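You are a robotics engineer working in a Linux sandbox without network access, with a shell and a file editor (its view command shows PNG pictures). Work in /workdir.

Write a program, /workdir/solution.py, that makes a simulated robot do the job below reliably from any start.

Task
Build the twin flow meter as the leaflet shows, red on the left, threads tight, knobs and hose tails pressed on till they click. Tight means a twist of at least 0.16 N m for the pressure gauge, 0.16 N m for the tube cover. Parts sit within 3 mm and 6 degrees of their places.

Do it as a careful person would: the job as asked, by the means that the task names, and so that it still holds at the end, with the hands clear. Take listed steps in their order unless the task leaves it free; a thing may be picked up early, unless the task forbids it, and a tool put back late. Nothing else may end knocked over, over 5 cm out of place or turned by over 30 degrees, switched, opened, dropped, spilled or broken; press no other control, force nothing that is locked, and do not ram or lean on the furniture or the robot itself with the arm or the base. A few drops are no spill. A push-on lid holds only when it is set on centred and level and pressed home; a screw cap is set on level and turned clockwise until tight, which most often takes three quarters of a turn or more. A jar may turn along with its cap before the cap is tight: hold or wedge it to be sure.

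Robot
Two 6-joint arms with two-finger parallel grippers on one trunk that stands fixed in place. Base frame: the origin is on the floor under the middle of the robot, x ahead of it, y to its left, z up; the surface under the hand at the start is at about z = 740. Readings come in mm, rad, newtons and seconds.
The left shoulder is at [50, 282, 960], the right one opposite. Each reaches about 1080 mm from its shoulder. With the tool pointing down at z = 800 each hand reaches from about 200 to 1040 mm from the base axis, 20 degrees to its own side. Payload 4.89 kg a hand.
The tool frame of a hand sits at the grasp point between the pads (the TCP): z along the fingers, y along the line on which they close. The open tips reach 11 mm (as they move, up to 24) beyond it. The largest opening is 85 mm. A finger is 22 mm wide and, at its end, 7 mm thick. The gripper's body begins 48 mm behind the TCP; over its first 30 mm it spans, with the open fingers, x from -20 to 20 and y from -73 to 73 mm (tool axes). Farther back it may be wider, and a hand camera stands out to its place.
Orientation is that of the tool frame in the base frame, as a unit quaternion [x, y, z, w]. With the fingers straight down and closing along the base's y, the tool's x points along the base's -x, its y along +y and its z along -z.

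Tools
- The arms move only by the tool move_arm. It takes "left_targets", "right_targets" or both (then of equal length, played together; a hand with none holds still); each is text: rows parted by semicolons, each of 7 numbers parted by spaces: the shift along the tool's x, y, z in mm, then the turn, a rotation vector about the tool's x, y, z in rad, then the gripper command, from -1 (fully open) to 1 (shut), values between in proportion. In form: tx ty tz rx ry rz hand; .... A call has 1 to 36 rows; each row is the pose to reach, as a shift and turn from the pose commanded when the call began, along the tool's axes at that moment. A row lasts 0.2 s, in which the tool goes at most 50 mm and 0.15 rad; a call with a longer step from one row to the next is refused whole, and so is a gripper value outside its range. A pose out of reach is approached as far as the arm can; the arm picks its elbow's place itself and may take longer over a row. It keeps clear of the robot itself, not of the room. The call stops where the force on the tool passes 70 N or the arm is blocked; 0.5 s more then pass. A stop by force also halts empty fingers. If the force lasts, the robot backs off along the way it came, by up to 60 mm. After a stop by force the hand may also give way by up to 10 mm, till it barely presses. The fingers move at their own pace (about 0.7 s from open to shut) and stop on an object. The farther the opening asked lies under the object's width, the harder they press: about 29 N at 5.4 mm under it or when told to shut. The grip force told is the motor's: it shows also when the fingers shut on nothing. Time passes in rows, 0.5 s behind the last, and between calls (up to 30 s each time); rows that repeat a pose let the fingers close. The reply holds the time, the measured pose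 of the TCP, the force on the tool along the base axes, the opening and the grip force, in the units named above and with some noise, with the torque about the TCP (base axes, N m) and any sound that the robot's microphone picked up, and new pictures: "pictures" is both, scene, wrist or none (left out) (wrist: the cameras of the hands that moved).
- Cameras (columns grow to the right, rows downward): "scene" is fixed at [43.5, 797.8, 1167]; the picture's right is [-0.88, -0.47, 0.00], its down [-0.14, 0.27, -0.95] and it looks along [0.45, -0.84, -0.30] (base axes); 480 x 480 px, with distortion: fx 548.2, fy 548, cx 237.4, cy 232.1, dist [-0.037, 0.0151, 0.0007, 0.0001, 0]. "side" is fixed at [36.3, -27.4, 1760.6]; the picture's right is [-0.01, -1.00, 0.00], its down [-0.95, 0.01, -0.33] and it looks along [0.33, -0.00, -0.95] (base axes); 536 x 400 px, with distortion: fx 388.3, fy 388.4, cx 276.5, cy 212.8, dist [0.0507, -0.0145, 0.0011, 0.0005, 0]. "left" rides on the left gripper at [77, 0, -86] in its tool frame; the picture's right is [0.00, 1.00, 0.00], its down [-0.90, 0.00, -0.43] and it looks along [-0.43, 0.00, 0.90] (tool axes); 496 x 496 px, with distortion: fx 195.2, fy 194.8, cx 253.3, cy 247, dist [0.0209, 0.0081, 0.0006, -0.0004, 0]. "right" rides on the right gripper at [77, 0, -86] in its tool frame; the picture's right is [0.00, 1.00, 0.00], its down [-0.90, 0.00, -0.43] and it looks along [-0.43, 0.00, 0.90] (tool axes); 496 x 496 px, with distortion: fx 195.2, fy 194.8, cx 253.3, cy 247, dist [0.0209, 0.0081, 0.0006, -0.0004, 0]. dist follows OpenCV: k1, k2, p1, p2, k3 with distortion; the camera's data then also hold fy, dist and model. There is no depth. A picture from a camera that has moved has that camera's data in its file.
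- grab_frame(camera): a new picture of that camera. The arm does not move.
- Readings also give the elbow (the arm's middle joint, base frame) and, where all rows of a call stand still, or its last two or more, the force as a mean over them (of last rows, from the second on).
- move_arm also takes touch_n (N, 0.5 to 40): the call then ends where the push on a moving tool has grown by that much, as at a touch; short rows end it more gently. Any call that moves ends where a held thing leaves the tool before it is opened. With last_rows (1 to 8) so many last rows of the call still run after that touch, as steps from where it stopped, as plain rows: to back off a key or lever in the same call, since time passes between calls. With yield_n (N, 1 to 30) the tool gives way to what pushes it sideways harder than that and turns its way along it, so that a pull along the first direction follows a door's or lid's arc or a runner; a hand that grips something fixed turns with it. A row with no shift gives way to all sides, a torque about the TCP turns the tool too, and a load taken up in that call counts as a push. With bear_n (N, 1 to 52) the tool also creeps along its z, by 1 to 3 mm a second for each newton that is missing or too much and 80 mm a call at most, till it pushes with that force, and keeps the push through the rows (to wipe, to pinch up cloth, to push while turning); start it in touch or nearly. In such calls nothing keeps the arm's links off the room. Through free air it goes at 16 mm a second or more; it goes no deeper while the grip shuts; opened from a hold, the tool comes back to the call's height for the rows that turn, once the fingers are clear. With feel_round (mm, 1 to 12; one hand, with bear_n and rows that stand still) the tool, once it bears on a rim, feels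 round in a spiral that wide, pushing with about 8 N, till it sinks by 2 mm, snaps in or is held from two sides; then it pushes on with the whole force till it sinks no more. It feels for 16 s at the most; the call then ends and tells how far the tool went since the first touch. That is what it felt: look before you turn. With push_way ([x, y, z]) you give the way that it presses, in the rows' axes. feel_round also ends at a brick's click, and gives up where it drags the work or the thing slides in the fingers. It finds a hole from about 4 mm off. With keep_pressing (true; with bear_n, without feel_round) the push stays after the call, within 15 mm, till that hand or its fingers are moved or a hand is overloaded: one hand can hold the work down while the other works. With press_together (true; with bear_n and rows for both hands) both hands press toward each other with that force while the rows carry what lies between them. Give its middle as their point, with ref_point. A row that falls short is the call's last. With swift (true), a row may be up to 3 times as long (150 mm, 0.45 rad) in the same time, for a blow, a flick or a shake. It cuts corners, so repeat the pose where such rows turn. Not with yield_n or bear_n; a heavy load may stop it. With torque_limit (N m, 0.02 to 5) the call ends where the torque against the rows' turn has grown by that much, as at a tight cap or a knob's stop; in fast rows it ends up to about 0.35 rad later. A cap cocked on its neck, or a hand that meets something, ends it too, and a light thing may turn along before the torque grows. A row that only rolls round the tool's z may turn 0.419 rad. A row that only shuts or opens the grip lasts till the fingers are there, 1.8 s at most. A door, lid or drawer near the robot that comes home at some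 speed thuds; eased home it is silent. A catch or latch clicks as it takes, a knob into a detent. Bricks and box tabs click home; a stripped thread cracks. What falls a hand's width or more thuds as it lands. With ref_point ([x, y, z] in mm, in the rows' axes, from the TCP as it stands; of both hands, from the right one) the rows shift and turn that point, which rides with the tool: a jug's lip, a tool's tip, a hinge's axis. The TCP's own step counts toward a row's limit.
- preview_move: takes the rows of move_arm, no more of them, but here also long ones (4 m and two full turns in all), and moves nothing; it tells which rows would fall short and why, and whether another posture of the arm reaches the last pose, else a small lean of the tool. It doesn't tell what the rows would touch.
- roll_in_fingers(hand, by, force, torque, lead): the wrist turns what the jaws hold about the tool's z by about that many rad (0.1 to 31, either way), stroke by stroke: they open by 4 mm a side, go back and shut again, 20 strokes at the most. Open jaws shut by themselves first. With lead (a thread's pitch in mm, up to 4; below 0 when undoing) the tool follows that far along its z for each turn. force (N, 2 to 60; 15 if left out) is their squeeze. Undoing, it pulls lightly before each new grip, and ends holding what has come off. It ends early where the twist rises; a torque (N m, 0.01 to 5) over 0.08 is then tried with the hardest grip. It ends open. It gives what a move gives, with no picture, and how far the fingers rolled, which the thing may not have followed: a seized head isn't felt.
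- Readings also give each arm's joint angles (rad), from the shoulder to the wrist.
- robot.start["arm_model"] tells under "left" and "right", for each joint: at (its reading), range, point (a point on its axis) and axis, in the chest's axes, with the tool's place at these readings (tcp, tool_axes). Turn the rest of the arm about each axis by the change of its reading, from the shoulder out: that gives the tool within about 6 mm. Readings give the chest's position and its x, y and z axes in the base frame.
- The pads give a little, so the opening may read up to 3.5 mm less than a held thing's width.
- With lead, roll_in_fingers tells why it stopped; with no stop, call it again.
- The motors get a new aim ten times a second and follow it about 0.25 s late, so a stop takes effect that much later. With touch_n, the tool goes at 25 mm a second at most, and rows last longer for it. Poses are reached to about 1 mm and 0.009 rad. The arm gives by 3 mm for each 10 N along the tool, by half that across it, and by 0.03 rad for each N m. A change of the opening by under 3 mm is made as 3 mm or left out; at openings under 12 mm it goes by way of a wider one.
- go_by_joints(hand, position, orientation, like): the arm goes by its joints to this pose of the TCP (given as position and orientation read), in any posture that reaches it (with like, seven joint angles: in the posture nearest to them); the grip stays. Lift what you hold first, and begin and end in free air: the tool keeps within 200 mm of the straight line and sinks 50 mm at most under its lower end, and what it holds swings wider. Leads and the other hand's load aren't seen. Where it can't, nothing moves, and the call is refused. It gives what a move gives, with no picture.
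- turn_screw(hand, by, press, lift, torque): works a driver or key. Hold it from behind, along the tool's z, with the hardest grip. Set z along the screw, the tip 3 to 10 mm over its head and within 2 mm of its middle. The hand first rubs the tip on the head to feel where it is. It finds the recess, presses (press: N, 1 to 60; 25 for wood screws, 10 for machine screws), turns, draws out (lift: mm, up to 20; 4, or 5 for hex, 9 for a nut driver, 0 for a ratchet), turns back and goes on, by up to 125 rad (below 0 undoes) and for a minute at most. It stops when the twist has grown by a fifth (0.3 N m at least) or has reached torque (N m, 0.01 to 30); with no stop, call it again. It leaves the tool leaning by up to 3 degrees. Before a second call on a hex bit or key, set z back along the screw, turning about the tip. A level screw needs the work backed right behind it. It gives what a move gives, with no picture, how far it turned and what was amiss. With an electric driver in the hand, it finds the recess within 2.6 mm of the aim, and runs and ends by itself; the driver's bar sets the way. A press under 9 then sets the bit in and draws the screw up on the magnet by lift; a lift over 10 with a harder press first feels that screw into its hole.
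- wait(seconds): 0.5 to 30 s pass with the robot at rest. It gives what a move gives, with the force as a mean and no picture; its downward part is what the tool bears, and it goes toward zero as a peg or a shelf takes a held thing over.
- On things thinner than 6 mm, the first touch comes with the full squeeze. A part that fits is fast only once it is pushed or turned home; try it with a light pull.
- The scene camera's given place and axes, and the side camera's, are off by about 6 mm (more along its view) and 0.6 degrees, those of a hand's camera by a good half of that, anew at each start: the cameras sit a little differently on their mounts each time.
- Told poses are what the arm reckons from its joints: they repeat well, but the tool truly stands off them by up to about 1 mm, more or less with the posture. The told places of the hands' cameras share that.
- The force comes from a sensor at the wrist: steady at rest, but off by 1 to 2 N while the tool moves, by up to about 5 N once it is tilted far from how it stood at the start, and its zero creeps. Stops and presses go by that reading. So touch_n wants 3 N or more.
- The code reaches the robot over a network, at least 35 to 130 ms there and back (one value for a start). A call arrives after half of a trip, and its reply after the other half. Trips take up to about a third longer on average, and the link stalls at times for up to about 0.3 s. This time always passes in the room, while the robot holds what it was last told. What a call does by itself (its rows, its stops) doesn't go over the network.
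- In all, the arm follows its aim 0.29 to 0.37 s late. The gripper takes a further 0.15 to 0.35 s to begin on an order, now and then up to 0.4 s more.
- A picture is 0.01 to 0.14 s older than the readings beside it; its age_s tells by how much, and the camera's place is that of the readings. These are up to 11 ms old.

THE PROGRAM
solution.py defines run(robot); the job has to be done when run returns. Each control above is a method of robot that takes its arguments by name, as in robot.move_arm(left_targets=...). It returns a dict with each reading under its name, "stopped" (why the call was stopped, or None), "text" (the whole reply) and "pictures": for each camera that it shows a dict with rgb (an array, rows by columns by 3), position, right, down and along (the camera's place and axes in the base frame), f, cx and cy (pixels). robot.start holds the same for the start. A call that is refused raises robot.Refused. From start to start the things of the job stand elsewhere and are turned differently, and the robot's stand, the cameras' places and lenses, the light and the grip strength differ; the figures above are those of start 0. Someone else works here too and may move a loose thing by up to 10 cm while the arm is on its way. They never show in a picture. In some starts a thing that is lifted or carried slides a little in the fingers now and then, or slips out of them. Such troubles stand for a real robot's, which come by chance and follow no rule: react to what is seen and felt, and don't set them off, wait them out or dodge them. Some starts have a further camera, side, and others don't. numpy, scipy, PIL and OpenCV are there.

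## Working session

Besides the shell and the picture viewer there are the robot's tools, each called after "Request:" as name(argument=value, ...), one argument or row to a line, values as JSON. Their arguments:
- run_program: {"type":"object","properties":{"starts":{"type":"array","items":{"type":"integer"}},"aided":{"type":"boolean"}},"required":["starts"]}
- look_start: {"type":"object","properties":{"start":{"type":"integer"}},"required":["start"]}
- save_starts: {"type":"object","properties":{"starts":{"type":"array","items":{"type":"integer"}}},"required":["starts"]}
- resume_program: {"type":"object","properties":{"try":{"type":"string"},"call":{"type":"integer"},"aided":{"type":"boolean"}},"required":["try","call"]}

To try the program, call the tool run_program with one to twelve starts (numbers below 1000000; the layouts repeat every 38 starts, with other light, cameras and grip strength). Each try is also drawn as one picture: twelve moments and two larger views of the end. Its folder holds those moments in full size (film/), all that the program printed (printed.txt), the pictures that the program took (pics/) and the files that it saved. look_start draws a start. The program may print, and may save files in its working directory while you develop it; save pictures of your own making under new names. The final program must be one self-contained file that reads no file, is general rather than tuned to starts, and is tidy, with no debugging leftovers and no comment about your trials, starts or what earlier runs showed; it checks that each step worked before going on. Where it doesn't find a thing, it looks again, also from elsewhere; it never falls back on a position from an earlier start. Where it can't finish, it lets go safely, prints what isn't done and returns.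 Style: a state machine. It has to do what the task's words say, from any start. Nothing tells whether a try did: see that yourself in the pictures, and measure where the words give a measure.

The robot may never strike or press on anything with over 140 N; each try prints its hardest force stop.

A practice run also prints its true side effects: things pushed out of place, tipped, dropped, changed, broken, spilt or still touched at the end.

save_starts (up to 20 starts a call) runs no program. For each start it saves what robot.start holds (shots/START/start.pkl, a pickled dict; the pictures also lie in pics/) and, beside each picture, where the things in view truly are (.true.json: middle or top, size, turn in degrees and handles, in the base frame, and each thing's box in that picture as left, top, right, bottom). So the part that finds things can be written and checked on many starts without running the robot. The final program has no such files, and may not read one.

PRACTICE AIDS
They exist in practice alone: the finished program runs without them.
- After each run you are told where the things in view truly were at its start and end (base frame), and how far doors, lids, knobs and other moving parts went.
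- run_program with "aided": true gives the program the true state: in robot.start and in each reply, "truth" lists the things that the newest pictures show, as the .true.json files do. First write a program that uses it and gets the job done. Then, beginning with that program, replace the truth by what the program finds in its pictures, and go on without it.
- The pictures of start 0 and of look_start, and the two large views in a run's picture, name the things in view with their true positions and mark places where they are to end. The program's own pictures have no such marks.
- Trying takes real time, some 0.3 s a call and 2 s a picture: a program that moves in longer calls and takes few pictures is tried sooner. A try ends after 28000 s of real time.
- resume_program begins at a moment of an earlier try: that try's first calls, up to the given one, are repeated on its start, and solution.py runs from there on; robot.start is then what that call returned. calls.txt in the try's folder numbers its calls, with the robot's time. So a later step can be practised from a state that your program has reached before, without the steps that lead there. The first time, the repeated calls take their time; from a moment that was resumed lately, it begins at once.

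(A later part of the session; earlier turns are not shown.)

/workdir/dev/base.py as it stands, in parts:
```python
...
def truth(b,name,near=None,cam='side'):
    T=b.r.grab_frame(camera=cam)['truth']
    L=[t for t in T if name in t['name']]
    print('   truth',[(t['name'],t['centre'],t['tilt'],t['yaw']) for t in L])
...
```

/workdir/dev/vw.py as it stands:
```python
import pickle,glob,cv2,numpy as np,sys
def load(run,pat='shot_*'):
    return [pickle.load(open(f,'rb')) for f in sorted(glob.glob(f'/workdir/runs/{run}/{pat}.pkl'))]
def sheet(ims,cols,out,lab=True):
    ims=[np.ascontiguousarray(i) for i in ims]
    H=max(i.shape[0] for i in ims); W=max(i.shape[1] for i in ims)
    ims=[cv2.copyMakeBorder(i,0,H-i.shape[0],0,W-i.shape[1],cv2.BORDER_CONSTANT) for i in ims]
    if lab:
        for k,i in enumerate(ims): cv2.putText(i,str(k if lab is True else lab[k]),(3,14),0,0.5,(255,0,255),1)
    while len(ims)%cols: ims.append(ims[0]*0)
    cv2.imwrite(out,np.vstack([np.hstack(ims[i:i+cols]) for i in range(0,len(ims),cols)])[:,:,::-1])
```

Request:
run_program(
  starts=[1,2,5,6,8,10],
  aided=true,
)

```text
start 1: the program ran to its end; ended at 37 s after 46 calls; force stops 0; side effects: none; picture: runs/006_start1/film.png
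truly, at the start (base frame, mm): sintered filter middle [279.0, 148.0, 749.0], turned -150.0 degrees; flow tube middle [498.0, 210.0, 792.0], turned -90.0 degrees; red float middle [295.0, 55.0, 759.0], turned -91.0 degrees; flow tube middle [498.0, -10.0, 792.0], turned -90.0 degrees; green float middle [457.0, 405.0, 759.0], turned -134.0 degrees; pressure gauge middle [498.0, 47.0, 771.0], turned -42.0 degrees; tube cover middle [490.0, 275.0, 801.0], turned -90.0 degrees; red valve knob middle [276.0, 18.0, 755.0], turned 178.0 degrees; hose tail middle [376.0, 256.0, 758.0], turned 51.0 degrees; tube cover middle [490.0, -75.0, 801.0], turned -90.0 degrees; green valve knob middle [273.0, 208.0, 754.0], turned -138.0 degrees; hose tail middle [398.0, -48.0, 758.0], turned 112.0 degrees; wire liner middle [490.0, 430.0, 794.0], turned -90.0 degrees; push-on nozzle middle [480.0, 360.0, 780.0], turned -90.0 degrees; heavy contact tip middle [415.0, 410.0, 769.0], turned -90.0 degrees; torch leaflet middle [642.0, 535.0, 873.0], turned -90.0 degrees
truly, at the end (base frame, mm): sintered filter middle [279.0, 148.0, 749.0], turned -150.0 degrees; flow tube middle [498.0, 210.0, 792.0], turned -90.0 degrees; red float middle [295.0, 55.0, 759.0], turned -91.0 degrees; flow tube middle [498.0, -10.0, 792.0], turned -90.0 degrees; green float middle [457.0, 405.0, 759.0], turned -134.0 degrees; pressure gauge middle [498.0, 47.0, 771.0], turned -42.0 degrees; tube cover middle [490.0, 275.0, 801.0], turned -90.0 degrees; red valve knob middle [276.0, 18.0, 755.0], turned 178.0 degrees; hose tail middle [376.0, 256.0, 758.0], turned 51.0 degrees; tube cover middle [490.0, -75.0, 801.0], turned -90.0 degrees; green valve knob middle [273.0, 208.0, 754.0], turned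 -138.0 degrees; hose tail middle [398.0, -48.0, 758.0], turned 112.0 degrees; wire liner middle [490.0, 430.0, 794.0], turned -90.0 degrees; push-on nozzle middle [480.0, 360.0, 780.0], turned -90.0 degrees; heavy contact tip middle [415.0, 410.0, 769.0], turned -90.0 degrees; retaining knob middle [373.0, -273.0, 836.0], turned -90.0 degrees
both 1.4 None [('left', [-0.5, -0.6, 0.1]), ('right', [-0.4, -0.1, 0.1])] []
both 2.9 None [('left', [0.4, 0.2, 0.1]), ('right', [0.3, 0.4, 0.6])] []
both 4.3 None [('left', [0.3, -0.3, 0.2]), ('right', [-0.5, -0.4, -0.3])] []
both 5.7 None [('left', [-0.3, 0.0, 0.3]), ('right', [0.1, 0.1, -0.5])] []
both 7.2 None [('right', [-0.3, 0.5, 0.2]), ('left', [0.4, -0.3, -0.4])] []
both 9.9 None [('right', [0.3, -0.5, -0.1])] []
both 12.4 None [('right', [0.5, 0.2, 0.5])] []
both 13.6 None [('right', [-0.3, -0.7, 0.2])] []
both 15.2 None [('right', [0.9, -0.8, 0.4])] []
both 16.9 None [('right', [-1.2, 1.0, -1.0])] []
both 18.4 None [('right', [0.7, -0.5, -0.1])] []
both 19.9 None [('right', [0.2, -0.2, -0.3])] []
both 21.4 None [('right', [-0.5, 0.6, 0.0])] []
both 23.1 None [('left', [-0.6, -0.4, 1.3]), ('right', [-1.3, 0.9, -0.6])] []
both 25.7 None [('left', [-0.1, 0.4, 0.0])] []
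both 28.2 None [('left', [0.3, 0.3, 0.2])] []
both 29.4 None [('left', [-0.8, -0.7, -0.4])] []
both 30.7 None [('left', [0.0, 0.7, 0.3])] []
both 32.5 None [('left', [0.3, 0.4, -0.3])] []
both 33.9 None [('left', [-0.3, -0.4, -0.3])] []
both 35.2 None [('left', [0.7, 0.7, -0.5])] []
both 36.5 None [('left', [-0.7, -0.3, 0.5])] []
wall 1798278113.664872 83.94472360610962

start 2: the program ran to its end; ended at 40 s after 46 calls; force stops 0; side effects: none; picture: runs/006_start2/film.png
truly, at the start (base frame, mm): sintered filter middle [373.0, 221.0, 759.0], turned 66.0 degrees; flow tube middle [448.0, 160.0, 792.0], turned -90.0 degrees; red float middle [224.0, -63.0, 749.0], turned -78.0 degrees; flow tube middle [448.0, -60.0, 792.0], turned -90.0 degrees; green float middle [232.0, 266.0, 749.0], turned 44.0 degrees; pressure gauge middle [437.0, 16.0, 771.0], turned 7.0 degrees; tube cover middle [440.0, 225.0, 801.0], turned -90.0 degrees; red valve knob middle [296.0, -116.0, 759.0], turned 118.0 degrees; hose tail middle [378.0, 268.0, 754.0], turned 151.0 degrees; tube cover middle [440.0, -125.0, 801.0], turned -90.0 degrees; green valve knob middle [311.0, 187.0, 759.0], turned -105.0 degrees; hose tail middle [358.0, -110.0, 758.0], turned -23.0 degrees; room light switch middle [686.0, 370.0, 1148.0], turned to 8.0 degrees (shut -8.0, open 8.0); flow meter leaflet middle [592.0, 50.0, 873.0], turned -90.0 degrees; wire liner middle [440.0, 380.0, 794.0], turned -90.0 degrees; light wall switch middle [686.0, 170.0, 1148.0], turned to 8.0 degrees (shut -8.0, open 8.0)
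truly, at the end (base frame, mm): sintered filter middle [373.0, 221.0, 759.0], turned 66.0 degrees; flow tube middle [448.0, 160.0, 792.0], turned -90.0 degrees; red float middle [224.0, -63.0, 749.0], turned -78.0 degrees; flow tube middle [448.0, -60.0, 792.0], turned -90.0 degrees; green float middle [232.0, 266.0, 749.0], turned 44.0 degrees; pressure gauge middle [437.0, 16.0, 771.0], turned 7.0 degrees; tube cover middle [440.0, 225.0, 801.0], turned -90.0 degrees; red valve knob middle [296.0, -116.0, 759.0], turned 118.0 degrees; hose tail middle [378.0, 268.0, 754.0], turned 151.0 degrees; tube cover middle [440.0, -125.0, 801.0], turned -90.0 degrees; green valve knob middle [311.0, 187.0, 759.0], turned -105.0 degrees; hose tail middle [358.0, -110.0, 758.0], turned -23.0 degrees; push-on nozzle middle [430.0, 310.0, 780.0], turned -90.0 degrees; wire liner middle [440.0, 380.0, 794.0], turned -90.0 degrees; retaining knob middle [323.0, -323.0, 836.0], turned -90.0 degrees; heavy contact tip middle [365.0, 360.0, 769.0], turned -90.0 degrees
truly, parts that move: room light switch turns from -8 (shut) to 8 (open) degrees: 8 at the start, 8 to 8 on the way, 8 at the end; light wall switch turns from -8 (shut) to 8 (open) degrees: 8 at the start, 8 to 8 on the way, 8 at the end
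both 1.2 None [('left', [0.5, 0.0, 0.2]), ('right', [0.0, 0.1, -0.6])] []
both 2.8 None [('left', [-0.3, -0.2, 0.0]), ('right', [-0.5, -0.3, 1.0])] []
both 4.2 None [('left', [-0.5, -0.6, -0.5]), ('right', [-0.3, 0.6, -0.8])] []
both 5.6 None [('left', [0.1, 0.8, 0.0]), ('right', [-0.4, -0.3, 0.5])] []
both 7.8 None [('right', [0.9, -0.3, 0.5]), ('left', [0.9, -1.7, 0.8])] []
both 10.3 None [('right', [0.2, -0.7, -0.4])] []
both 12.9 None [('right', [-0.8, 0.3, -0.2])] []
both 15.0 None [('right', [-0.3, 0.8, 0.2])] []
both 16.2 None [('right', [0.0, -0.3, 0.3])] []
both 17.8 None [('right', [-0.3, -0.5, -0.2])] []
both 19.1 None [('right', [0.2, 0.5, 0.6])] []
both 21.2 None [('right', [1.1, 0.4, -0.8])] []
both 23.6 None [('right', [-1.3, -0.5, -0.1])] []
both 26.1 None [('left', [-1.1, 1.1, 0.5]), ('right', [0.0, -0.6, 1.2])] []
both 28.6 None [('left', [0.3, 0.1, 0.0])] []
both 31.1 None [('left', [0.5, 0.9, 0.3])] []
both 32.2 None [('left', [0.0, -0.4, -0.8])] []
both 34.3 None [('left', [0.6, -1.0, -0.1])] []
both 35.6 None [('left', [-0.7, 0.2, 0.1])] []
both 36.9 None [('left', [0.1, 0.5, -0.2])] []
both 38.4 None [('left', [0.2, -0.4, -1.7])] []
both 39.6 None [('left', [-0.5, 0.2, 0.3])] []
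wall 1798278067.3693416 91.44247174263

start 5: the program ran to its end; ended at 34 s after 46 calls; force stops 0; side effects: none; picture: runs/006_start5/film.png
truly, at the start (base frame, mm): sintered filter middle [460.0, 169.0, 759.0], turned 69.0 degrees; flow tube middle [498.0, 110.0, 792.0], turned -90.0 degrees; red float middle [273.0, -218.0, 749.0], turned 38.0 degrees; flow tube middle [498.0, -110.0, 792.0], turned -90.0 degrees; green float middle [297.0, 142.0, 759.0], turned 89.0 degrees; pressure gauge middle [483.0, -29.0, 771.0], turned -24.0 degrees; tube cover middle [366.0, 147.0, 769.0], turned 161.0 degrees; red valve knob middle [262.0, -124.0, 753.0], turned -88.0 degrees; hose tail middle [435.0, 225.0, 757.0], turned -90.0 degrees; tube cover middle [490.0, -175.0, 801.0], turned -90.0 degrees; green valve knob middle [330.0, 254.0, 759.0], turned 151.0 degrees; hose tail middle [407.0, -152.0, 758.0], turned -52.0 degrees; room light switch middle [736.0, 320.0, 1148.0], turned to 8.0 degrees (shut -8.0, open 8.0); light wall switch middle [736.0, 120.0, 1148.0], turned to 8.0 degrees (shut -8.0, open 8.0); torch leaflet middle [642.0, 435.0, 873.0], turned -90.0 degrees; wire liner middle [490.0, 330.0, 794.0], turned -90.0 degrees
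truly, at the end (base frame, mm): sintered filter middle [460.0, 169.0, 759.0], turned 69.0 degrees; flow tube middle [498.0, 110.0, 792.0], turned -90.0 degrees; red float middle [273.0, -218.0, 749.0], turned 38.0 degrees; flow tube middle [498.0, -110.0, 792.0], turned -90.0 degrees; green float middle [297.0, 142.0, 759.0], turned 89.0 degrees; pressure gauge middle [483.0, -29.0, 771.0], turned -24.0 degrees; tube cover middle [366.0, 147.0, 769.0], turned 161.0 degrees; red valve knob middle [262.0, -124.0, 753.0], turned -88.0 degrees; hose tail middle [435.0, 225.0, 757.0], turned -90.0 degrees; tube cover middle [490.0, -175.0, 801.0], turned -90.0 degrees; green valve knob middle [330.0, 254.0, 759.0], turned 151.0 degrees; hose tail middle [407.0, -152.0, 758.0], turned -52.0 degrees; gas diffuser middle [375.0, 257.0, 756.0], turned -90.0 degrees; heavy contact tip middle [415.0, 310.0, 769.0], turned -90.0 degrees; tip holder middle [335.0, 317.0, 769.0], turned -90.0 degrees; push-on nozzle middle [480.0, 260.0, 780.0], turned -90.0 degrees
truly, parts that move: room light switch turns from -8 (shut) to 8 (open) degrees: 8 at the start, 8 to 8 on the way, 8 at the end; light wall switch turns from -8 (shut) to 8 (open) degrees: 8 at the start, 8 to 8 on the way, 8 at the end
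both 1.3 None [('left', [-1.2, -0.4, 0.2]), ('right', [-0.9, 0.0, -0.5])] []
both 2.7 None [('left', [0.4, -0.1, -0.2]), ('right', [0.2, 0.3, 0.1])] []
both 3.9 None [('left', [0.3, 0.7, -0.3]), ('right', [0.3, -0.7, 0.0])] []
both 5.9 None [('left', [0.3, -0.6, 0.1]), ('right', [0.9, -0.3, 1.3])] []
both 8.0 None [('right', [-0.6, 1.1, 0.0]), ('left', [0.6, 0.3, 0.0])] []
both 10.3 None [('right', [0.5, -0.4, -0.4])] []
both 12.6 None [('right', [-0.5, -0.0, -0.1])] []
both 13.7 None [('right', [0.2, 0.3, -0.8])] []
both 14.8 None [('right', [0.2, -0.5, 0.7])] []
both 16.1 None [('right', [0.1, 0.4, 0.0])] []
both 17.4 None [('right', [0.1, -0.2, -0.6])] []
both 18.5 None [('right', [-0.4, -0.3, 0.2])] []
both 19.9 None [('right', [-0.9, 1.3, -0.5])] []
both 21.4 None [('left', [0.0, 0.3, -0.4]), ('right', [1.3, 0.2, -0.5])] []
both 23.7 None [('left', [0.3, 0.5, 0.3])] []
both 26.0 None [('left', [0.1, 0.5, 0.2])] []
both 27.2 None [('left', [0.0, 0.2, -0.8])] []
both 28.7 None [('left', [-0.4, -0.3, 0.2])] []
both 29.8 None [('left', [0.2, 0.1, -0.8])] []
both 32.0 None [('left', [0.1, 0.3, 1.1])] []
both 33.1 None [('left', [-0.4, -0.7, 0.4])] []
both 34.2 None [('left', [0.6, 0.0, -0.4])] []
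wall 1798278067.362738 84.0805332660675

start 6: the program ran to its end; ended at 34 s after 46 calls; force stops 0; side effects: none; picture: runs/006_start6/film.png
truly, at the start (base frame, mm): sintered filter middle [388.0, -262.0, 759.0], turned -164.0 degrees; flow tube middle [448.0, 10.0, 792.0], turned -90.0 degrees; red float middle [221.0, -76.0, 749.0], turned -135.0 degrees; flow tube middle [448.0, -210.0, 792.0], turned -90.0 degrees; green float middle [332.0, 118.0, 749.0], turned -157.0 degrees; pressure gauge middle [427.0, -84.0, 768.0], turned 15.0 degrees; tube cover middle [268.0, 164.0, 769.0], turned 44.0 degrees; red valve knob middle [224.0, -189.0, 754.0], turned 82.0 degrees; hose tail middle [402.0, 63.0, 758.0], turned 100.0 degrees; tube cover middle [304.0, -275.0, 769.0], turned -43.0 degrees; green valve knob middle [314.0, 49.0, 759.0], turned 134.0 degrees; hose tail middle [434.0, -319.0, 754.0], turned -16.0 degrees; light wall switch middle [686.0, 20.0, 1148.0], turned to 8.0 degrees (shut -8.0, open 8.0); room light switch middle [686.0, 220.0, 1148.0], turned to 8.0 degrees (shut -8.0, open 8.0); flow meter leaflet middle [592.0, -100.0, 873.0], turned -90.0 degrees; wire drive leaflet middle [592.0, -535.0, 873.0], turned -90.0 degrees
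truly, at the end (base frame, mm): sintered filter middle [388.0, -262.0, 759.0], turned -164.0 degrees; flow tube middle [448.0, 10.0, 792.0], turned -90.0 degrees; red float middle [221.0, -76.0, 749.0], turned -135.0 degrees; flow tube middle [448.0, -210.0, 792.0], turned -90.0 degrees; green float middle [332.0, 118.0, 749.0], turned -157.0 degrees; pressure gauge middle [427.0, -84.0, 768.0], turned 15.0 degrees; tube cover middle [268.0, 164.0, 769.0], turned 44.0 degrees; red valve knob middle [224.0, -189.0, 754.0], turned 82.0 degrees; hose tail middle [402.0, 63.0, 758.0], turned 100.0 degrees; tube cover middle [304.0, -275.0, 769.0], turned -43.0 degrees; green valve knob middle [314.0, 49.0, 759.0], turned 134.0 degrees; hose tail middle [434.0, -319.0, 754.0], turned -16.0 degrees; tip holder middle [285.0, 217.0, 769.0], turned -90.0 degrees; gas diffuser middle [325.0, 157.0, 756.0], turned -90.0 degrees; heavy contact tip middle [365.0, 210.0, 769.0], turned -90.0 degrees; retaining knob middle [323.0, -473.0, 836.0], turned -90.0 degrees
truly, parts that move: light wall switch turns from -8 (shut) to 8 (open) degrees: 8 at the start, 8 to 8 on the way, 8 at the end; room light switch turns from -8 (shut) to 8 (open) degrees: 8 at the start, 8 to 8 on the way, 8 at the end
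both 1.7 None [('left', [0.1, -0.2, 0.1]), ('right', [0.2, -0.3, -0.9])] []
both 3.2 None [('left', [-1.1, 0.7, -0.2]), ('right', [-0.5, 1.3, 0.3])] []
both 4.7 None [('left', [0.5, -0.3, 0.0]), ('right', [-0.1, 0.1, -0.6])] []
both 6.1 None [('left', [0.6, 0.2, -0.1]), ('right', [0.1, -0.3, 0.2])] []
both 7.4 None [('right', [-0.6, -0.4, 0.1]), ('left', [-0.3, -0.7, 0.1])] []
both 9.8 None [('right', [0.3, 0.3, 0.2])] []
both 12.2 None [('right', [0.2, -0.3, -0.3])] []
both 13.3 None [('right', [-0.2, -0.3, 0.1])] []
both 14.8 None [('right', [1.2, 0.9, -1.1])] []
both 16.0 None [('right', [-0.9, -0.4, -0.2])] []
both 17.2 None [('right', [0.3, 0.1, 0.1])] []
both 18.4 None [('right', [0.4, 0.6, 0.7])] []
both 20.1 None [('left', [0.8, 0.4, -1.0]), ('right', [-1.3, -0.7, -0.8])] []
both 22.6 None [('left', [-0.2, -0.1, 0.0])] []
both 25.0 None [('left', [0.5, -0.4, 0.4])] []
both 26.1 None [('left', [0.2, -0.5, 0.2])] []
both 27.4 None [('left', [-0.2, 0.2, -0.2])] []
both 28.8 None [('left', [-0.5, 0.2, -0.4])] []
both 30.0 None [('left', [0.0, -0.3, -0.2])] []
both 31.2 None [('left', [0.3, 0.4, 0.1])] []
both 32.4 None [('left', [-0.6, -0.3, 0.0])] []
both 33.6 None [('left', [-0.4, -0.4, -1.0])] []
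wall 1798278117.5784943 77.80298972129822

start 8: the program ran to its end; ended at 36 s after 46 calls; force stops 0; side effects: none; picture: runs/006_start8/film.png
truly, at the start (base frame, mm): sintered filter middle [336.0, -216.0, 745.0], turned -2.0 degrees; flow tube middle [548.0, 110.0, 792.0], turned -90.0 degrees; red float middle [517.0, 51.0, 759.0], turned -169.0 degrees; flow tube middle [548.0, -110.0, 792.0], turned -90.0 degrees; green float middle [505.0, 319.0, 759.0], turned -52.0 degrees; pressure gauge middle [540.0, -36.0, 771.0], turned -145.0 degrees; tube cover middle [488.0, 198.0, 769.0], turned -66.0 degrees; red valve knob middle [339.0, -118.0, 759.0], turned -90.0 degrees; hose tail middle [465.0, 126.0, 758.0], turned 7.0 degrees; tube cover middle [558.0, -203.0, 769.0], turned 47.0 degrees; green valve knob middle [312.0, 245.0, 753.0], turned 71.0 degrees; hose tail middle [469.0, -171.0, 758.0], turned 8.0 degrees; push-on nozzle middle [530.0, 260.0, 780.0], turned -90.0 degrees; wire liner middle [540.0, 330.0, 794.0], turned -90.0 degrees; retaining knob middle [423.0, -373.0, 836.0], turned -90.0 degrees; heavy contact tip middle [465.0, 310.0, 769.0], turned -90.0 degrees
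truly, at the end (base frame, mm): sintered filter middle [336.0, -216.0, 745.0], turned -2.0 degrees; flow tube middle [548.0, 110.0, 792.0], turned -90.0 degrees; red float middle [517.0, 51.0, 759.0], turned -169.0 degrees; flow tube middle [548.0, -110.0, 792.0], turned -90.0 degrees; green float middle [505.0, 319.0, 759.0], turned -52.0 degrees; pressure gauge middle [540.0, -36.0, 771.0], turned -145.0 degrees; tube cover middle [488.0, 198.0, 769.0], turned -66.0 degrees; red valve knob middle [339.0, -118.0, 759.0], turned -90.0 degrees; hose tail middle [465.0, 126.0, 758.0], turned 7.0 degrees; tube cover middle [558.0, -203.0, 769.0], turned 47.0 degrees; green valve knob middle [312.0, 245.0, 753.0], turned 71.0 degrees; hose tail middle [469.0, -171.0, 758.0], turned 8.0 degrees; wire liner middle [540.0, 330.0, 794.0], turned -90.0 degrees; push-on nozzle middle [530.0, 260.0, 780.0], turned -90.0 degrees; heavy contact tip middle [465.0, 310.0, 769.0], turned -90.0 degrees; retaining knob middle [423.0, -373.0, 836.0], turned -90.0 degrees
both 1.4 None [('left', [-0.6, 0.0, -0.6]), ('right', [-0.2, 0.5, -0.2])] []
both 2.8 None [('left', [-0.4, 0.3, 0.1]), ('right', [-0.1, -0.2, -0.6])] []
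both 4.1 None [('left', [0.5, -0.5, -0.2]), ('right', [0.0, 0.4, 0.7])] []
both 5.3 None [('left', [0.4, 0.1, -0.1]), ('right', [0.2, -0.4, 0.5])] []
both 6.6 None [('right', [0.1, 0.7, 0.3]), ('left', [-0.8, 0.2, 0.6])] []
both 9.0 None [('right', [0.7, -0.7, -0.3])] []
both 11.4 None [('right', [-0.2, 0.5, 0.2])] []
both 12.5 None [('right', [-0.8, -0.4, -0.6])] []
both 13.8 None [('right', [0.6, -0.2, 0.2])] []
both 15.2 None [('right', [-0.8, 0.6, 0.1])] []
both 16.5 None [('right', [0.5, -0.1, -0.8])] []
both 17.7 None [('right', [-0.2, 0.0, -0.1])] []
both 19.1 None [('right', [0.4, 0.4, 0.3])] []
both 21.6 None [('left', [3.1, 0.7, -0.8]), ('right', [-0.3, 0.1, 0.4])] []
both 25.0 None [('left', [-1.5, -0.2, 0.0])] []
both 27.4 None [('left', [0.8, -0.3, 0.4])] []
both 28.5 None [('left', [0.2, -0.3, -0.1])] []
both 29.7 None [('left', [0.2, -0.1, 0.7])] []
both 30.9 None [('left', [-0.7, 0.2, -0.2])] []
both 32.1 None [('left', [0.1, 0.4, -0.6])] []
both 34.4 None [('left', [0.9, -1.7, 0.4])] []
both 35.8 None [('left', [0.1, 1.5, -0.5])] []
wall 1798278068.2196727 87.95910358428955

start 10: the program ran to its end; ended at 38 s after 48 calls; force stops 0; side effects: none; picture: runs/006_start10/film.png
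truly, at the start (base frame, mm): sintered filter middle [278.0, 6.0, 749.0], turned -28.0 degrees; flow tube middle [498.0, 160.0, 792.0], turned -90.0 degrees; red float middle [510.0, -167.0, 745.0], turned -2.0 degrees; flow tube middle [498.0, -60.0, 792.0], turned -90.0 degrees; green float middle [265.0, 45.0, 745.0], turned 92.0 degrees; pressure gauge middle [495.0, 50.0, 775.0], turned -90.0 degrees; tube cover middle [349.0, 204.0, 769.0], turned -38.0 degrees; red valve knob middle [323.0, -92.0, 759.0], turned -179.0 degrees; hose tail middle [422.0, 267.0, 754.0], turned -170.0 degrees; tube cover middle [385.0, -142.0, 769.0], turned 0.0 degrees; green valve knob middle [287.0, 287.0, 759.0], turned -123.0 degrees; hose tail middle [430.0, -93.0, 775.0], turned -90.0 degrees; room light switch middle [736.0, 370.0, 1148.0], turned to 8.0 degrees (shut -8.0, open 8.0); light wall switch middle [736.0, 170.0, 1148.0], turned to 8.0 degrees (shut -8.0, open 8.0); wire drive leaflet middle [642.0, -385.0, 873.0], turned -90.0 degrees; torch leaflet middle [642.0, 485.0, 873.0], turned -90.0 degrees
truly, at the end (base frame, mm): sintered filter middle [278.0, 6.0, 749.0], turned -28.0 degrees; flow tube middle [498.0, 160.0, 792.0], turned -90.0 degrees; red float middle [510.0, -167.0, 745.0], turned -2.0 degrees; flow tube middle [498.0, -60.0, 792.0], turned -90.0 degrees; green float middle [265.0, 45.0, 745.0], turned 92.0 degrees; pressure gauge middle [495.0, 50.0, 775.0], turned -90.0 degrees; tube cover middle [349.0, 204.0, 769.0], turned -38.0 degrees; red valve knob middle [323.0, -92.0, 759.0], turned -179.0 degrees; hose tail middle [422.0, 267.0, 754.0], turned -170.0 degrees; tube cover middle [385.0, -142.0, 769.0], turned 0.0 degrees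; green valve knob middle [287.0, 287.0, 759.0], turned -123.0 degrees; hose tail middle [430.0, -93.0, 775.0], turned -90.0 degrees; tip holder middle [335.0, 367.0, 769.0], turned -90.0 degrees; retaining knob middle [373.0, -323.0, 836.0], turned -90.0 degrees; gas diffuser middle [375.0, 307.0, 756.0], turned -90.0 degrees; rusty drive roll middle [373.0, -323.0, 815.0], turned -90.0 degrees
truly, parts that move: room light switch turns from -8 (shut) to 8 (open) degrees: 8 at the start, 8 to 8 on the way, 8 at the end; light wall switch turns from -8 (shut) to 8 (open) degrees: 8 at the start, 8 to 8 on the way, 8 at the end
both 1.6 None [('left', [0.0, 0.2, -0.2]), ('right', [-0.1, -0.3, 0.0])] []
both 3.0 None [('left', [-1.1, -0.6, 1.1]), ('right', [-0.8, 0.6, 0.6])] []
both 4.5 None [('left', [0.4, 0.2, -1.5]), ('right', [0.3, -0.1, -0.4])] []
both 5.9 None [('left', [-0.2, -0.3, 0.6]), ('right', [0.5, -0.1, -0.1])] []
both 7.6 None [('right', [0.1, 0.7, -0.4]), ('left', [0.0, 0.7, 0.6])] []
both 10.1 None [('right', [-0.3, -0.3, 0.3])] []
both 12.6 None [('right', [0.3, -0.2, 0.0])] []
both 13.8 None [('right', [0.1, -0.7, 0.1])] []
both 15.3 None [('right', [-0.1, 0.5, -0.5])] []
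both 16.6 None [('right', [0.2, -0.1, -0.3])] []
both 18.1 None [('right', [-0.6, -1.0, 1.5])] []
both 19.6 None [('right', [0.7, 0.9, -0.6])] []
both 21.1 None [('right', [-0.4, -0.4, -1.1])] []
both 22.4 None [('right', [0.4, 0.1, 0.4])] []
both 23.9 None [('right', [-0.1, 0.4, -0.9])] []
both 25.7 None [('left', [-0.7, -0.5, -0.4]), ('right', [0.1, 0.7, 0.6])] []
both 28.2 None [('left', [0.4, 0.9, 0.1])] []
both 30.7 None [('left', [0.7, -0.3, 0.4])] []
both 32.0 None [('left', [-0.3, 0.1, -0.6])] []
both 33.4 None [('left', [-0.1, 0.0, 0.3])] []
both 34.9 None [('left', [-0.1, 0.3, 0.0])] []
both 36.2 None [('left', [0.9, 0.4, -0.5])] []
both 37.8 None [('left', [-0.2, -0.3, 0.7])] []
wall 1798278067.6795092 92.8874089717865
```

```bash
cd /workdir/runs; ls; tail -qn1 */printed.txt | tail -6; cat 006*/printed.txt
```

```text
003_start0
004_start0
005_start7
006_start1
006_start10
006_start2
006_start5
006_start6
006_start8
wall 1798278113.664872 83.94472360610962
wall 1798278067.6795092 92.8874089717865
wall 1798278067.3693416 91.44247174263
wall 1798278067.362738 84.0805332660675
wall 1798278117.5784943 77.80298972129822
wall 1798278068.2196727 87.95910358428955
both 1.4 None [('left', [-0.5, -0.6, 0.1]), ('right', [-0.4, -0.1, 0.1])] []
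both 2.9 None [('left', [0.4, 0.2, 0.1]), ('right', [0.3, 0.4, 0.6])] []
both 4.3 None [('left', [0.3, -0.3, 0.2]), ('right', [-0.5, -0.4, -0.3])] []
both 5.7 None [('left', [-0.3, 0.0, 0.3]), ('right', [0.1, 0.1, -0.5])] []
both 7.2 None [('right', [-0.3, 0.5, 0.2]), ('left', [0.4, -0.3, -0.4])] []
both 9.9 None [('right', [0.3, -0.5, -0.1])] []
both 12.4 None [('right', [0.5, 0.2, 0.5])] []
both 13.6 None [('right', [-0.3, -0.7, 0.2])] []
both 15.2 None [('right', [0.9, -0.8, 0.4])] []
both 16.9 None [('right', [-1.2, 1.0, -1.0])] []
both 18.4 None [('right', [0.7, -0.5, -0.1])] []
both 19.9 None [('right', [0.2, -0.2, -0.3])] []
both 21.4 None [('right', [-0.5, 0.6, 0.0])] []
both 23.1 None [('left', [-0.6, -0.4, 1.3]), ('right', [-1.3, 0.9, -0.6])] []
both 25.7 None [('left', [-0.1, 0.4, 0.0])] []
both 28.2 None [('left', [0.3, 0.3, 0.2])] []
both 29.4 None [('left', [-0.8, -0.7, -0.4])] []
both 30.7 None [('left', [0.0, 0.7, 0.3])] []
both 32.5 None [('left', [0.3, 0.4, -0.3])] []
both 33.9 None [('left', [-0.3, -0.4, -0.3])] []
both 35.2 None [('left', [0.7, 0.7, -0.5])] []
both 36.5 None [('left', [-0.7, -0.3, 0.5])] []
wall 1798278113.664872 83.94472360610962
both 1.6 None [('left', [0.0, 0.2, -0.2]), ('right', [-0.1, -0.3, 0.0])] []
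both 3.0 None [('left', [-1.1, -0.6, 1.1]), ('right', [-0.8, 0.6, 0.6])] []
both 4.5 None [('left', [0.4, 0.2, -1.5]), ('right', [0.3, -0.1, -0.4])] []
both 5.9 None [('left', [-0.2, -0.3, 0.6]), ('right', [0.5, -0.1, -0.1])] []
both 7.6 None [('right', [0.1, 0.7, -0.4]), ('left', [0.0, 0.7, 0.6])] []
both 10.1 None [('right', [-0.3, -0.3, 0.3])] []
both 12.6 None [('right', [0.3, -0.2, 0.0])] []
both 13.8 None [('right', [0.1, -0.7, 0.1])] []
both 15.3 None [('right', [-0.1, 0.5, -0.5])] []
both 16.6 None [('right', [0.2, -0.1, -0.3])] []
both 18.1 None [('right', [-0.6, -1.0, 1.5])] []
both 19.6 None [('right', [0.7, 0.9, -0.6])] []
both 21.1 None [('right', [-0.4, -0.4, -1.1])] []
both 22.4 None [('right', [0.4, 0.1, 0.4])] []
both 23.9 None [('right', [-0.1, 0.4, -0.9])] []
both 25.7 None [('left', [-0.7, -0.5, -0.4]), ('right', [0.1, 0.7, 0.6])] []
both 28.2 None [('left', [0.4, 0.9, 0.1])] []
both 30.7 None [('left', [0.7, -0.3, 0.4])] []
both 32.0 None [('left', [-0.3, 0.1, -0.6])] []
both 33.4 None [('left', [-0.1, 0.0, 0.3])] []
both 34.9 None [('left', [-0.1, 0.3, 0.0])] []
both 36.2 None [('left', [0.9, 0.4, -0.5])] []
both 37.8 None [('left', [-0.2, -0.3, 0.7])] []
wall 1798278067.6795092 92.8874089717865
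both 1.2 None [('left', [0.5, 0.0, 0.2]), ('right', [0.0, 0.1, -0.6])] []
both 2.8 None [('left', [-0.3, -0.2, 0.0]), ('right', [-0.5, -0.3, 1.0])] []
both 4.2 None [('left', [-0.5, -0.6, -0.5]), ('right', [-0.3, 0.6, -0.8])] []
both 5.6 None [('left', [0.1, 0.8, 0.0]), ('right', [-0.4, -0.3, 0.5])] []
both 7.8 None [('right', [0.9, -0.3, 0.5]), ('left', [0.9, -1.7, 0.8])] []
both 10.3 None [('right', [0.2, -0.7, -0.4])] []
both 12.9 None [('right', [-0.8, 0.3, -0.2])] []
both 15.0 None [('right', [-0.3, 0.8, 0.2])] []
both 16.2 None [('right', [0.0, -0.3, 0.3])] []
both 17.8 None [('right', [-0.3, -0.5, -0.2])] []
both 19.1 None [('right', [0.2, 0.5, 0.6])] []
both 21.2 None [('right', [1.1, 0.4, -0.8])] []
both 23.6 None [('right', [-1.3, -0.5, -0.1])] []
both 26.1 None [('left', [-1.1, 1.1, 0.5]), ('right', [0.0, -0.6, 1.2])] []
both 28.6 None [('left', [0.3, 0.1, 0.0])] []
both 31.1 None [('left', [0.5, 0.9, 0.3])] []
both 32.2 None [('left', [0.0, -0.4, -0.8])] []
both 34.3 None [('left', [0.6, -1.0, -0.1])] []
both 35.6 None [('left', [-0.7, 0.2, 0.1])] []
both 36.9 None [('left', [0.1, 0.5, -0.2])] []
both 38.4 None [('left', [0.2, -0.4, -1.7])] []
both 39.6 None [('left', [-0.5, 0.2, 0.3])] []
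wall 1798278067.3693416 91.44247174263
both 1.3 None [('left', [-1.2, -0.4, 0.2]), ('right', [-0.9, 0.0, -0.5])] []
both 2.7 None [('left', [0.4, -0.1, -0.2]), ('right', [0.2, 0.3, 0.1])] []
both 3.9 None [('left', [0.3, 0.7, -0.3]), ('right', [0.3, -0.7, 0.0])] []
both 5.9 None [('left', [0.3, -0.6, 0.1]), ('right', [0.9, -0.3, 1.3])] []
both 8.0 None [('right', [-0.6, 1.1, 0.0]), ('left', [0.6, 0.3, 0.0])] []
both 10.3 None [('right', [0.5, -0.4, -0.4])] []
both 12.6 None [('right', [-0.5, -0.0, -0.1])] []
both 13.7 None [('right', [0.2, 0.3, -0.8])] []
both 14.8 None [('right', [0.2, -0.5, 0.7])] []
both 16.1 None [('right', [0.1, 0.4, 0.0])] []
both 17.4 None [('right', [0.1, -0.2, -0.6])] []
both 18.5 None [('right', [-0.4, -0.3, 0.2])] []
both 19.9 None [('right', [-0.9, 1.3, -0.5])] []
both 21.4 None [('left', [0.0, 0.3, -0.4]), ('right', [1.3, 0.2, -0.5])] []
both 23.7 None [('left', [0.3, 0.5, 0.3])] []
both 26.0 None [('left', [0.1, 0.5, 0.2])] []
both 27.2 None [('left', [0.0, 0.2, -0.8])] []
both 28.7 None [('left', [-0.4, -0.3, 0.2])] []
both 29.8 None [('left', [0.2, 0.1, -0.8])] []
both 32.0 None [('left', [0.1, 0.3, 1.1])] []
both 33.1 None [('left', [-0.4, -0.7, 0.4])] []
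both 34.2 None [('left', [0.6, 0.0, -0.4])] []
wall 1798278067.362738 84.0805332660675
both 1.7 None [('left', [0.1, -0.2, 0.1]), ('right', [0.2, -0.3, -0.9])] []
both 3.2 None [('left', [-1.1, 0.7, -0.2]), ('right', [-0.5, 1.3, 0.3])] []
both 4.7 None [('left', [0.5, -0.3, 0.0]), ('right', [-0.1, 0.1, -0.6])] []
both 6.1 None [('left', [0.6, 0.2, -0.1]), ('right', [0.1, -0.3, 0.2])] []
both 7.4 None [('right', [-0.6, -0.4, 0.1]), ('left', [-0.3, -0.7, 0.1])] []
both 9.8 None [('right', [0.3, 0.3, 0.2])] []
both 12.2 None [('right', [0.2, -0.3, -0.3])] []
both 13.3 None [('right', [-0.2, -0.3, 0.1])] []
both 14.8 None [('right', [1.2, 0.9, -1.1])] []
both 16.0 None [('right', [-0.9, -0.4, -0.2])] []
both 17.2 None [('right', [0.3, 0.1, 0.1])] []
both 18.4 None [('right', [0.4, 0.6, 0.7])] []
both 20.1 None [('left', [0.8, 0.4, -1.0]), ('right', [-1.3, -0.7, -0.8])] []
both 22.6 None [('left', [-0.2, -0.1, 0.0])] []
both 25.0 None [('left', [0.5, -0.4, 0.4])] []
both 26.1 None [('left', [0.2, -0.5, 0.2])] []
both 27.4 None [('left', [-0.2, 0.2, -0.2])] []
both 28.8 None [('left', [-0.5, 0.2, -0.4])] []
both 30.0 None [('left', [0.0, -0.3, -0.2])] []
both 31.2 None [('left', [0.3, 0.4, 0.1])] []
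both 32.4 None [('left', [-0.6, -0.3, 0.0])] []
both 33.6 None [('left', [-0.4, -0.4, -1.0])] []
wall 1798278117.5784943 77.80298972129822
both 1.4 None [('left', [-0.6, 0.0, -0.6]), ('right', [-0.2, 0.5, -0.2])] []
both 2.8 None [('left', [-0.4, 0.3, 0.1]), ('right', [-0.1, -0.2, -0.6])] []
both 4.1 None [('left', [0.5, -0.5, -0.2]), ('right', [0.0, 0.4, 0.7])] []
both 5.3 None [('left', [0.4, 0.1, -0.1]), ('right', [0.2, -0.4, 0.5])] []
both 6.6 None [('right', [0.1, 0.7, 0.3]), ('left', [-0.8, 0.2, 0.6])] []
both 9.0 None [('right', [0.7, -0.7, -0.3])] []
both 11.4 None [('right', [-0.2, 0.5, 0.2])] []
both 12.5 None [('right', [-0.8, -0.4, -0.6])] []
both 13.8 None [('right', [0.6, -0.2, 0.2])] []
both 15.2 None [('right', [-0.8, 0.6, 0.1])] []
both 16.5 None [('right', [0.5, -0.1, -0.8])] []
both 17.7 None [('right', [-0.2, 0.0, -0.1])] []
both 19.1 None [('right', [0.4, 0.4, 0.3])] []
both 21.6 None [('left', [3.1, 0.7, -0.8]), ('right', [-0.3, 0.1, 0.4])] []
both 25.0 None [('left', [-1.5, -0.2, 0.0])] []
both 27.4 None [('left', [0.8, -0.3, 0.4])] []
both 28.5 None [('left', [0.2, -0.3, -0.1])] []
both 29.7 None [('left', [0.2, -0.1, 0.7])] []
both 30.9 None [('left', [-0.7, 0.2, -0.2])] []
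both 32.1 None [('left', [0.1, 0.4, -0.6])] []
both 34.4 None [('left', [0.9, -1.7, 0.4])] []
both 35.8 None [('left', [0.1, 1.5, -0.5])] []
wall 1798278068.2196727 87.95910358428955
```

```bash
cd /workdir
cd dev; python3 -c "
from vw import *
from geo import *
S=load('006_start8','*survey*')
ims=[S[i]['rgb'][:330] for i in (0,1,4,3)]
S=load('006_start10','*survey*')
ims+=[S[i]['rgb'][:330] for i in (2,3)]
d=load('006_start2','*block*')[0]
ims+=[cv2.resize(d['rgb'][250:415,40:288],None,fx=2,fy=2,interpolation=cv2.INTER_CUBIC),cv2.resize(d['rgb'][265:375,290:455],None,fx=3,fy=3,interpolation=cv2.INTER_CUBIC)]
ims[-1]=(255*(ims[-1]/255.)**.6).astype(np.uint8);ims[-2]=(255*(ims[-2]/255.)**.6).astype(np.uint8)
sheet(ims,4,'/tmp/a.png')
"
```

```text
(no output)
```

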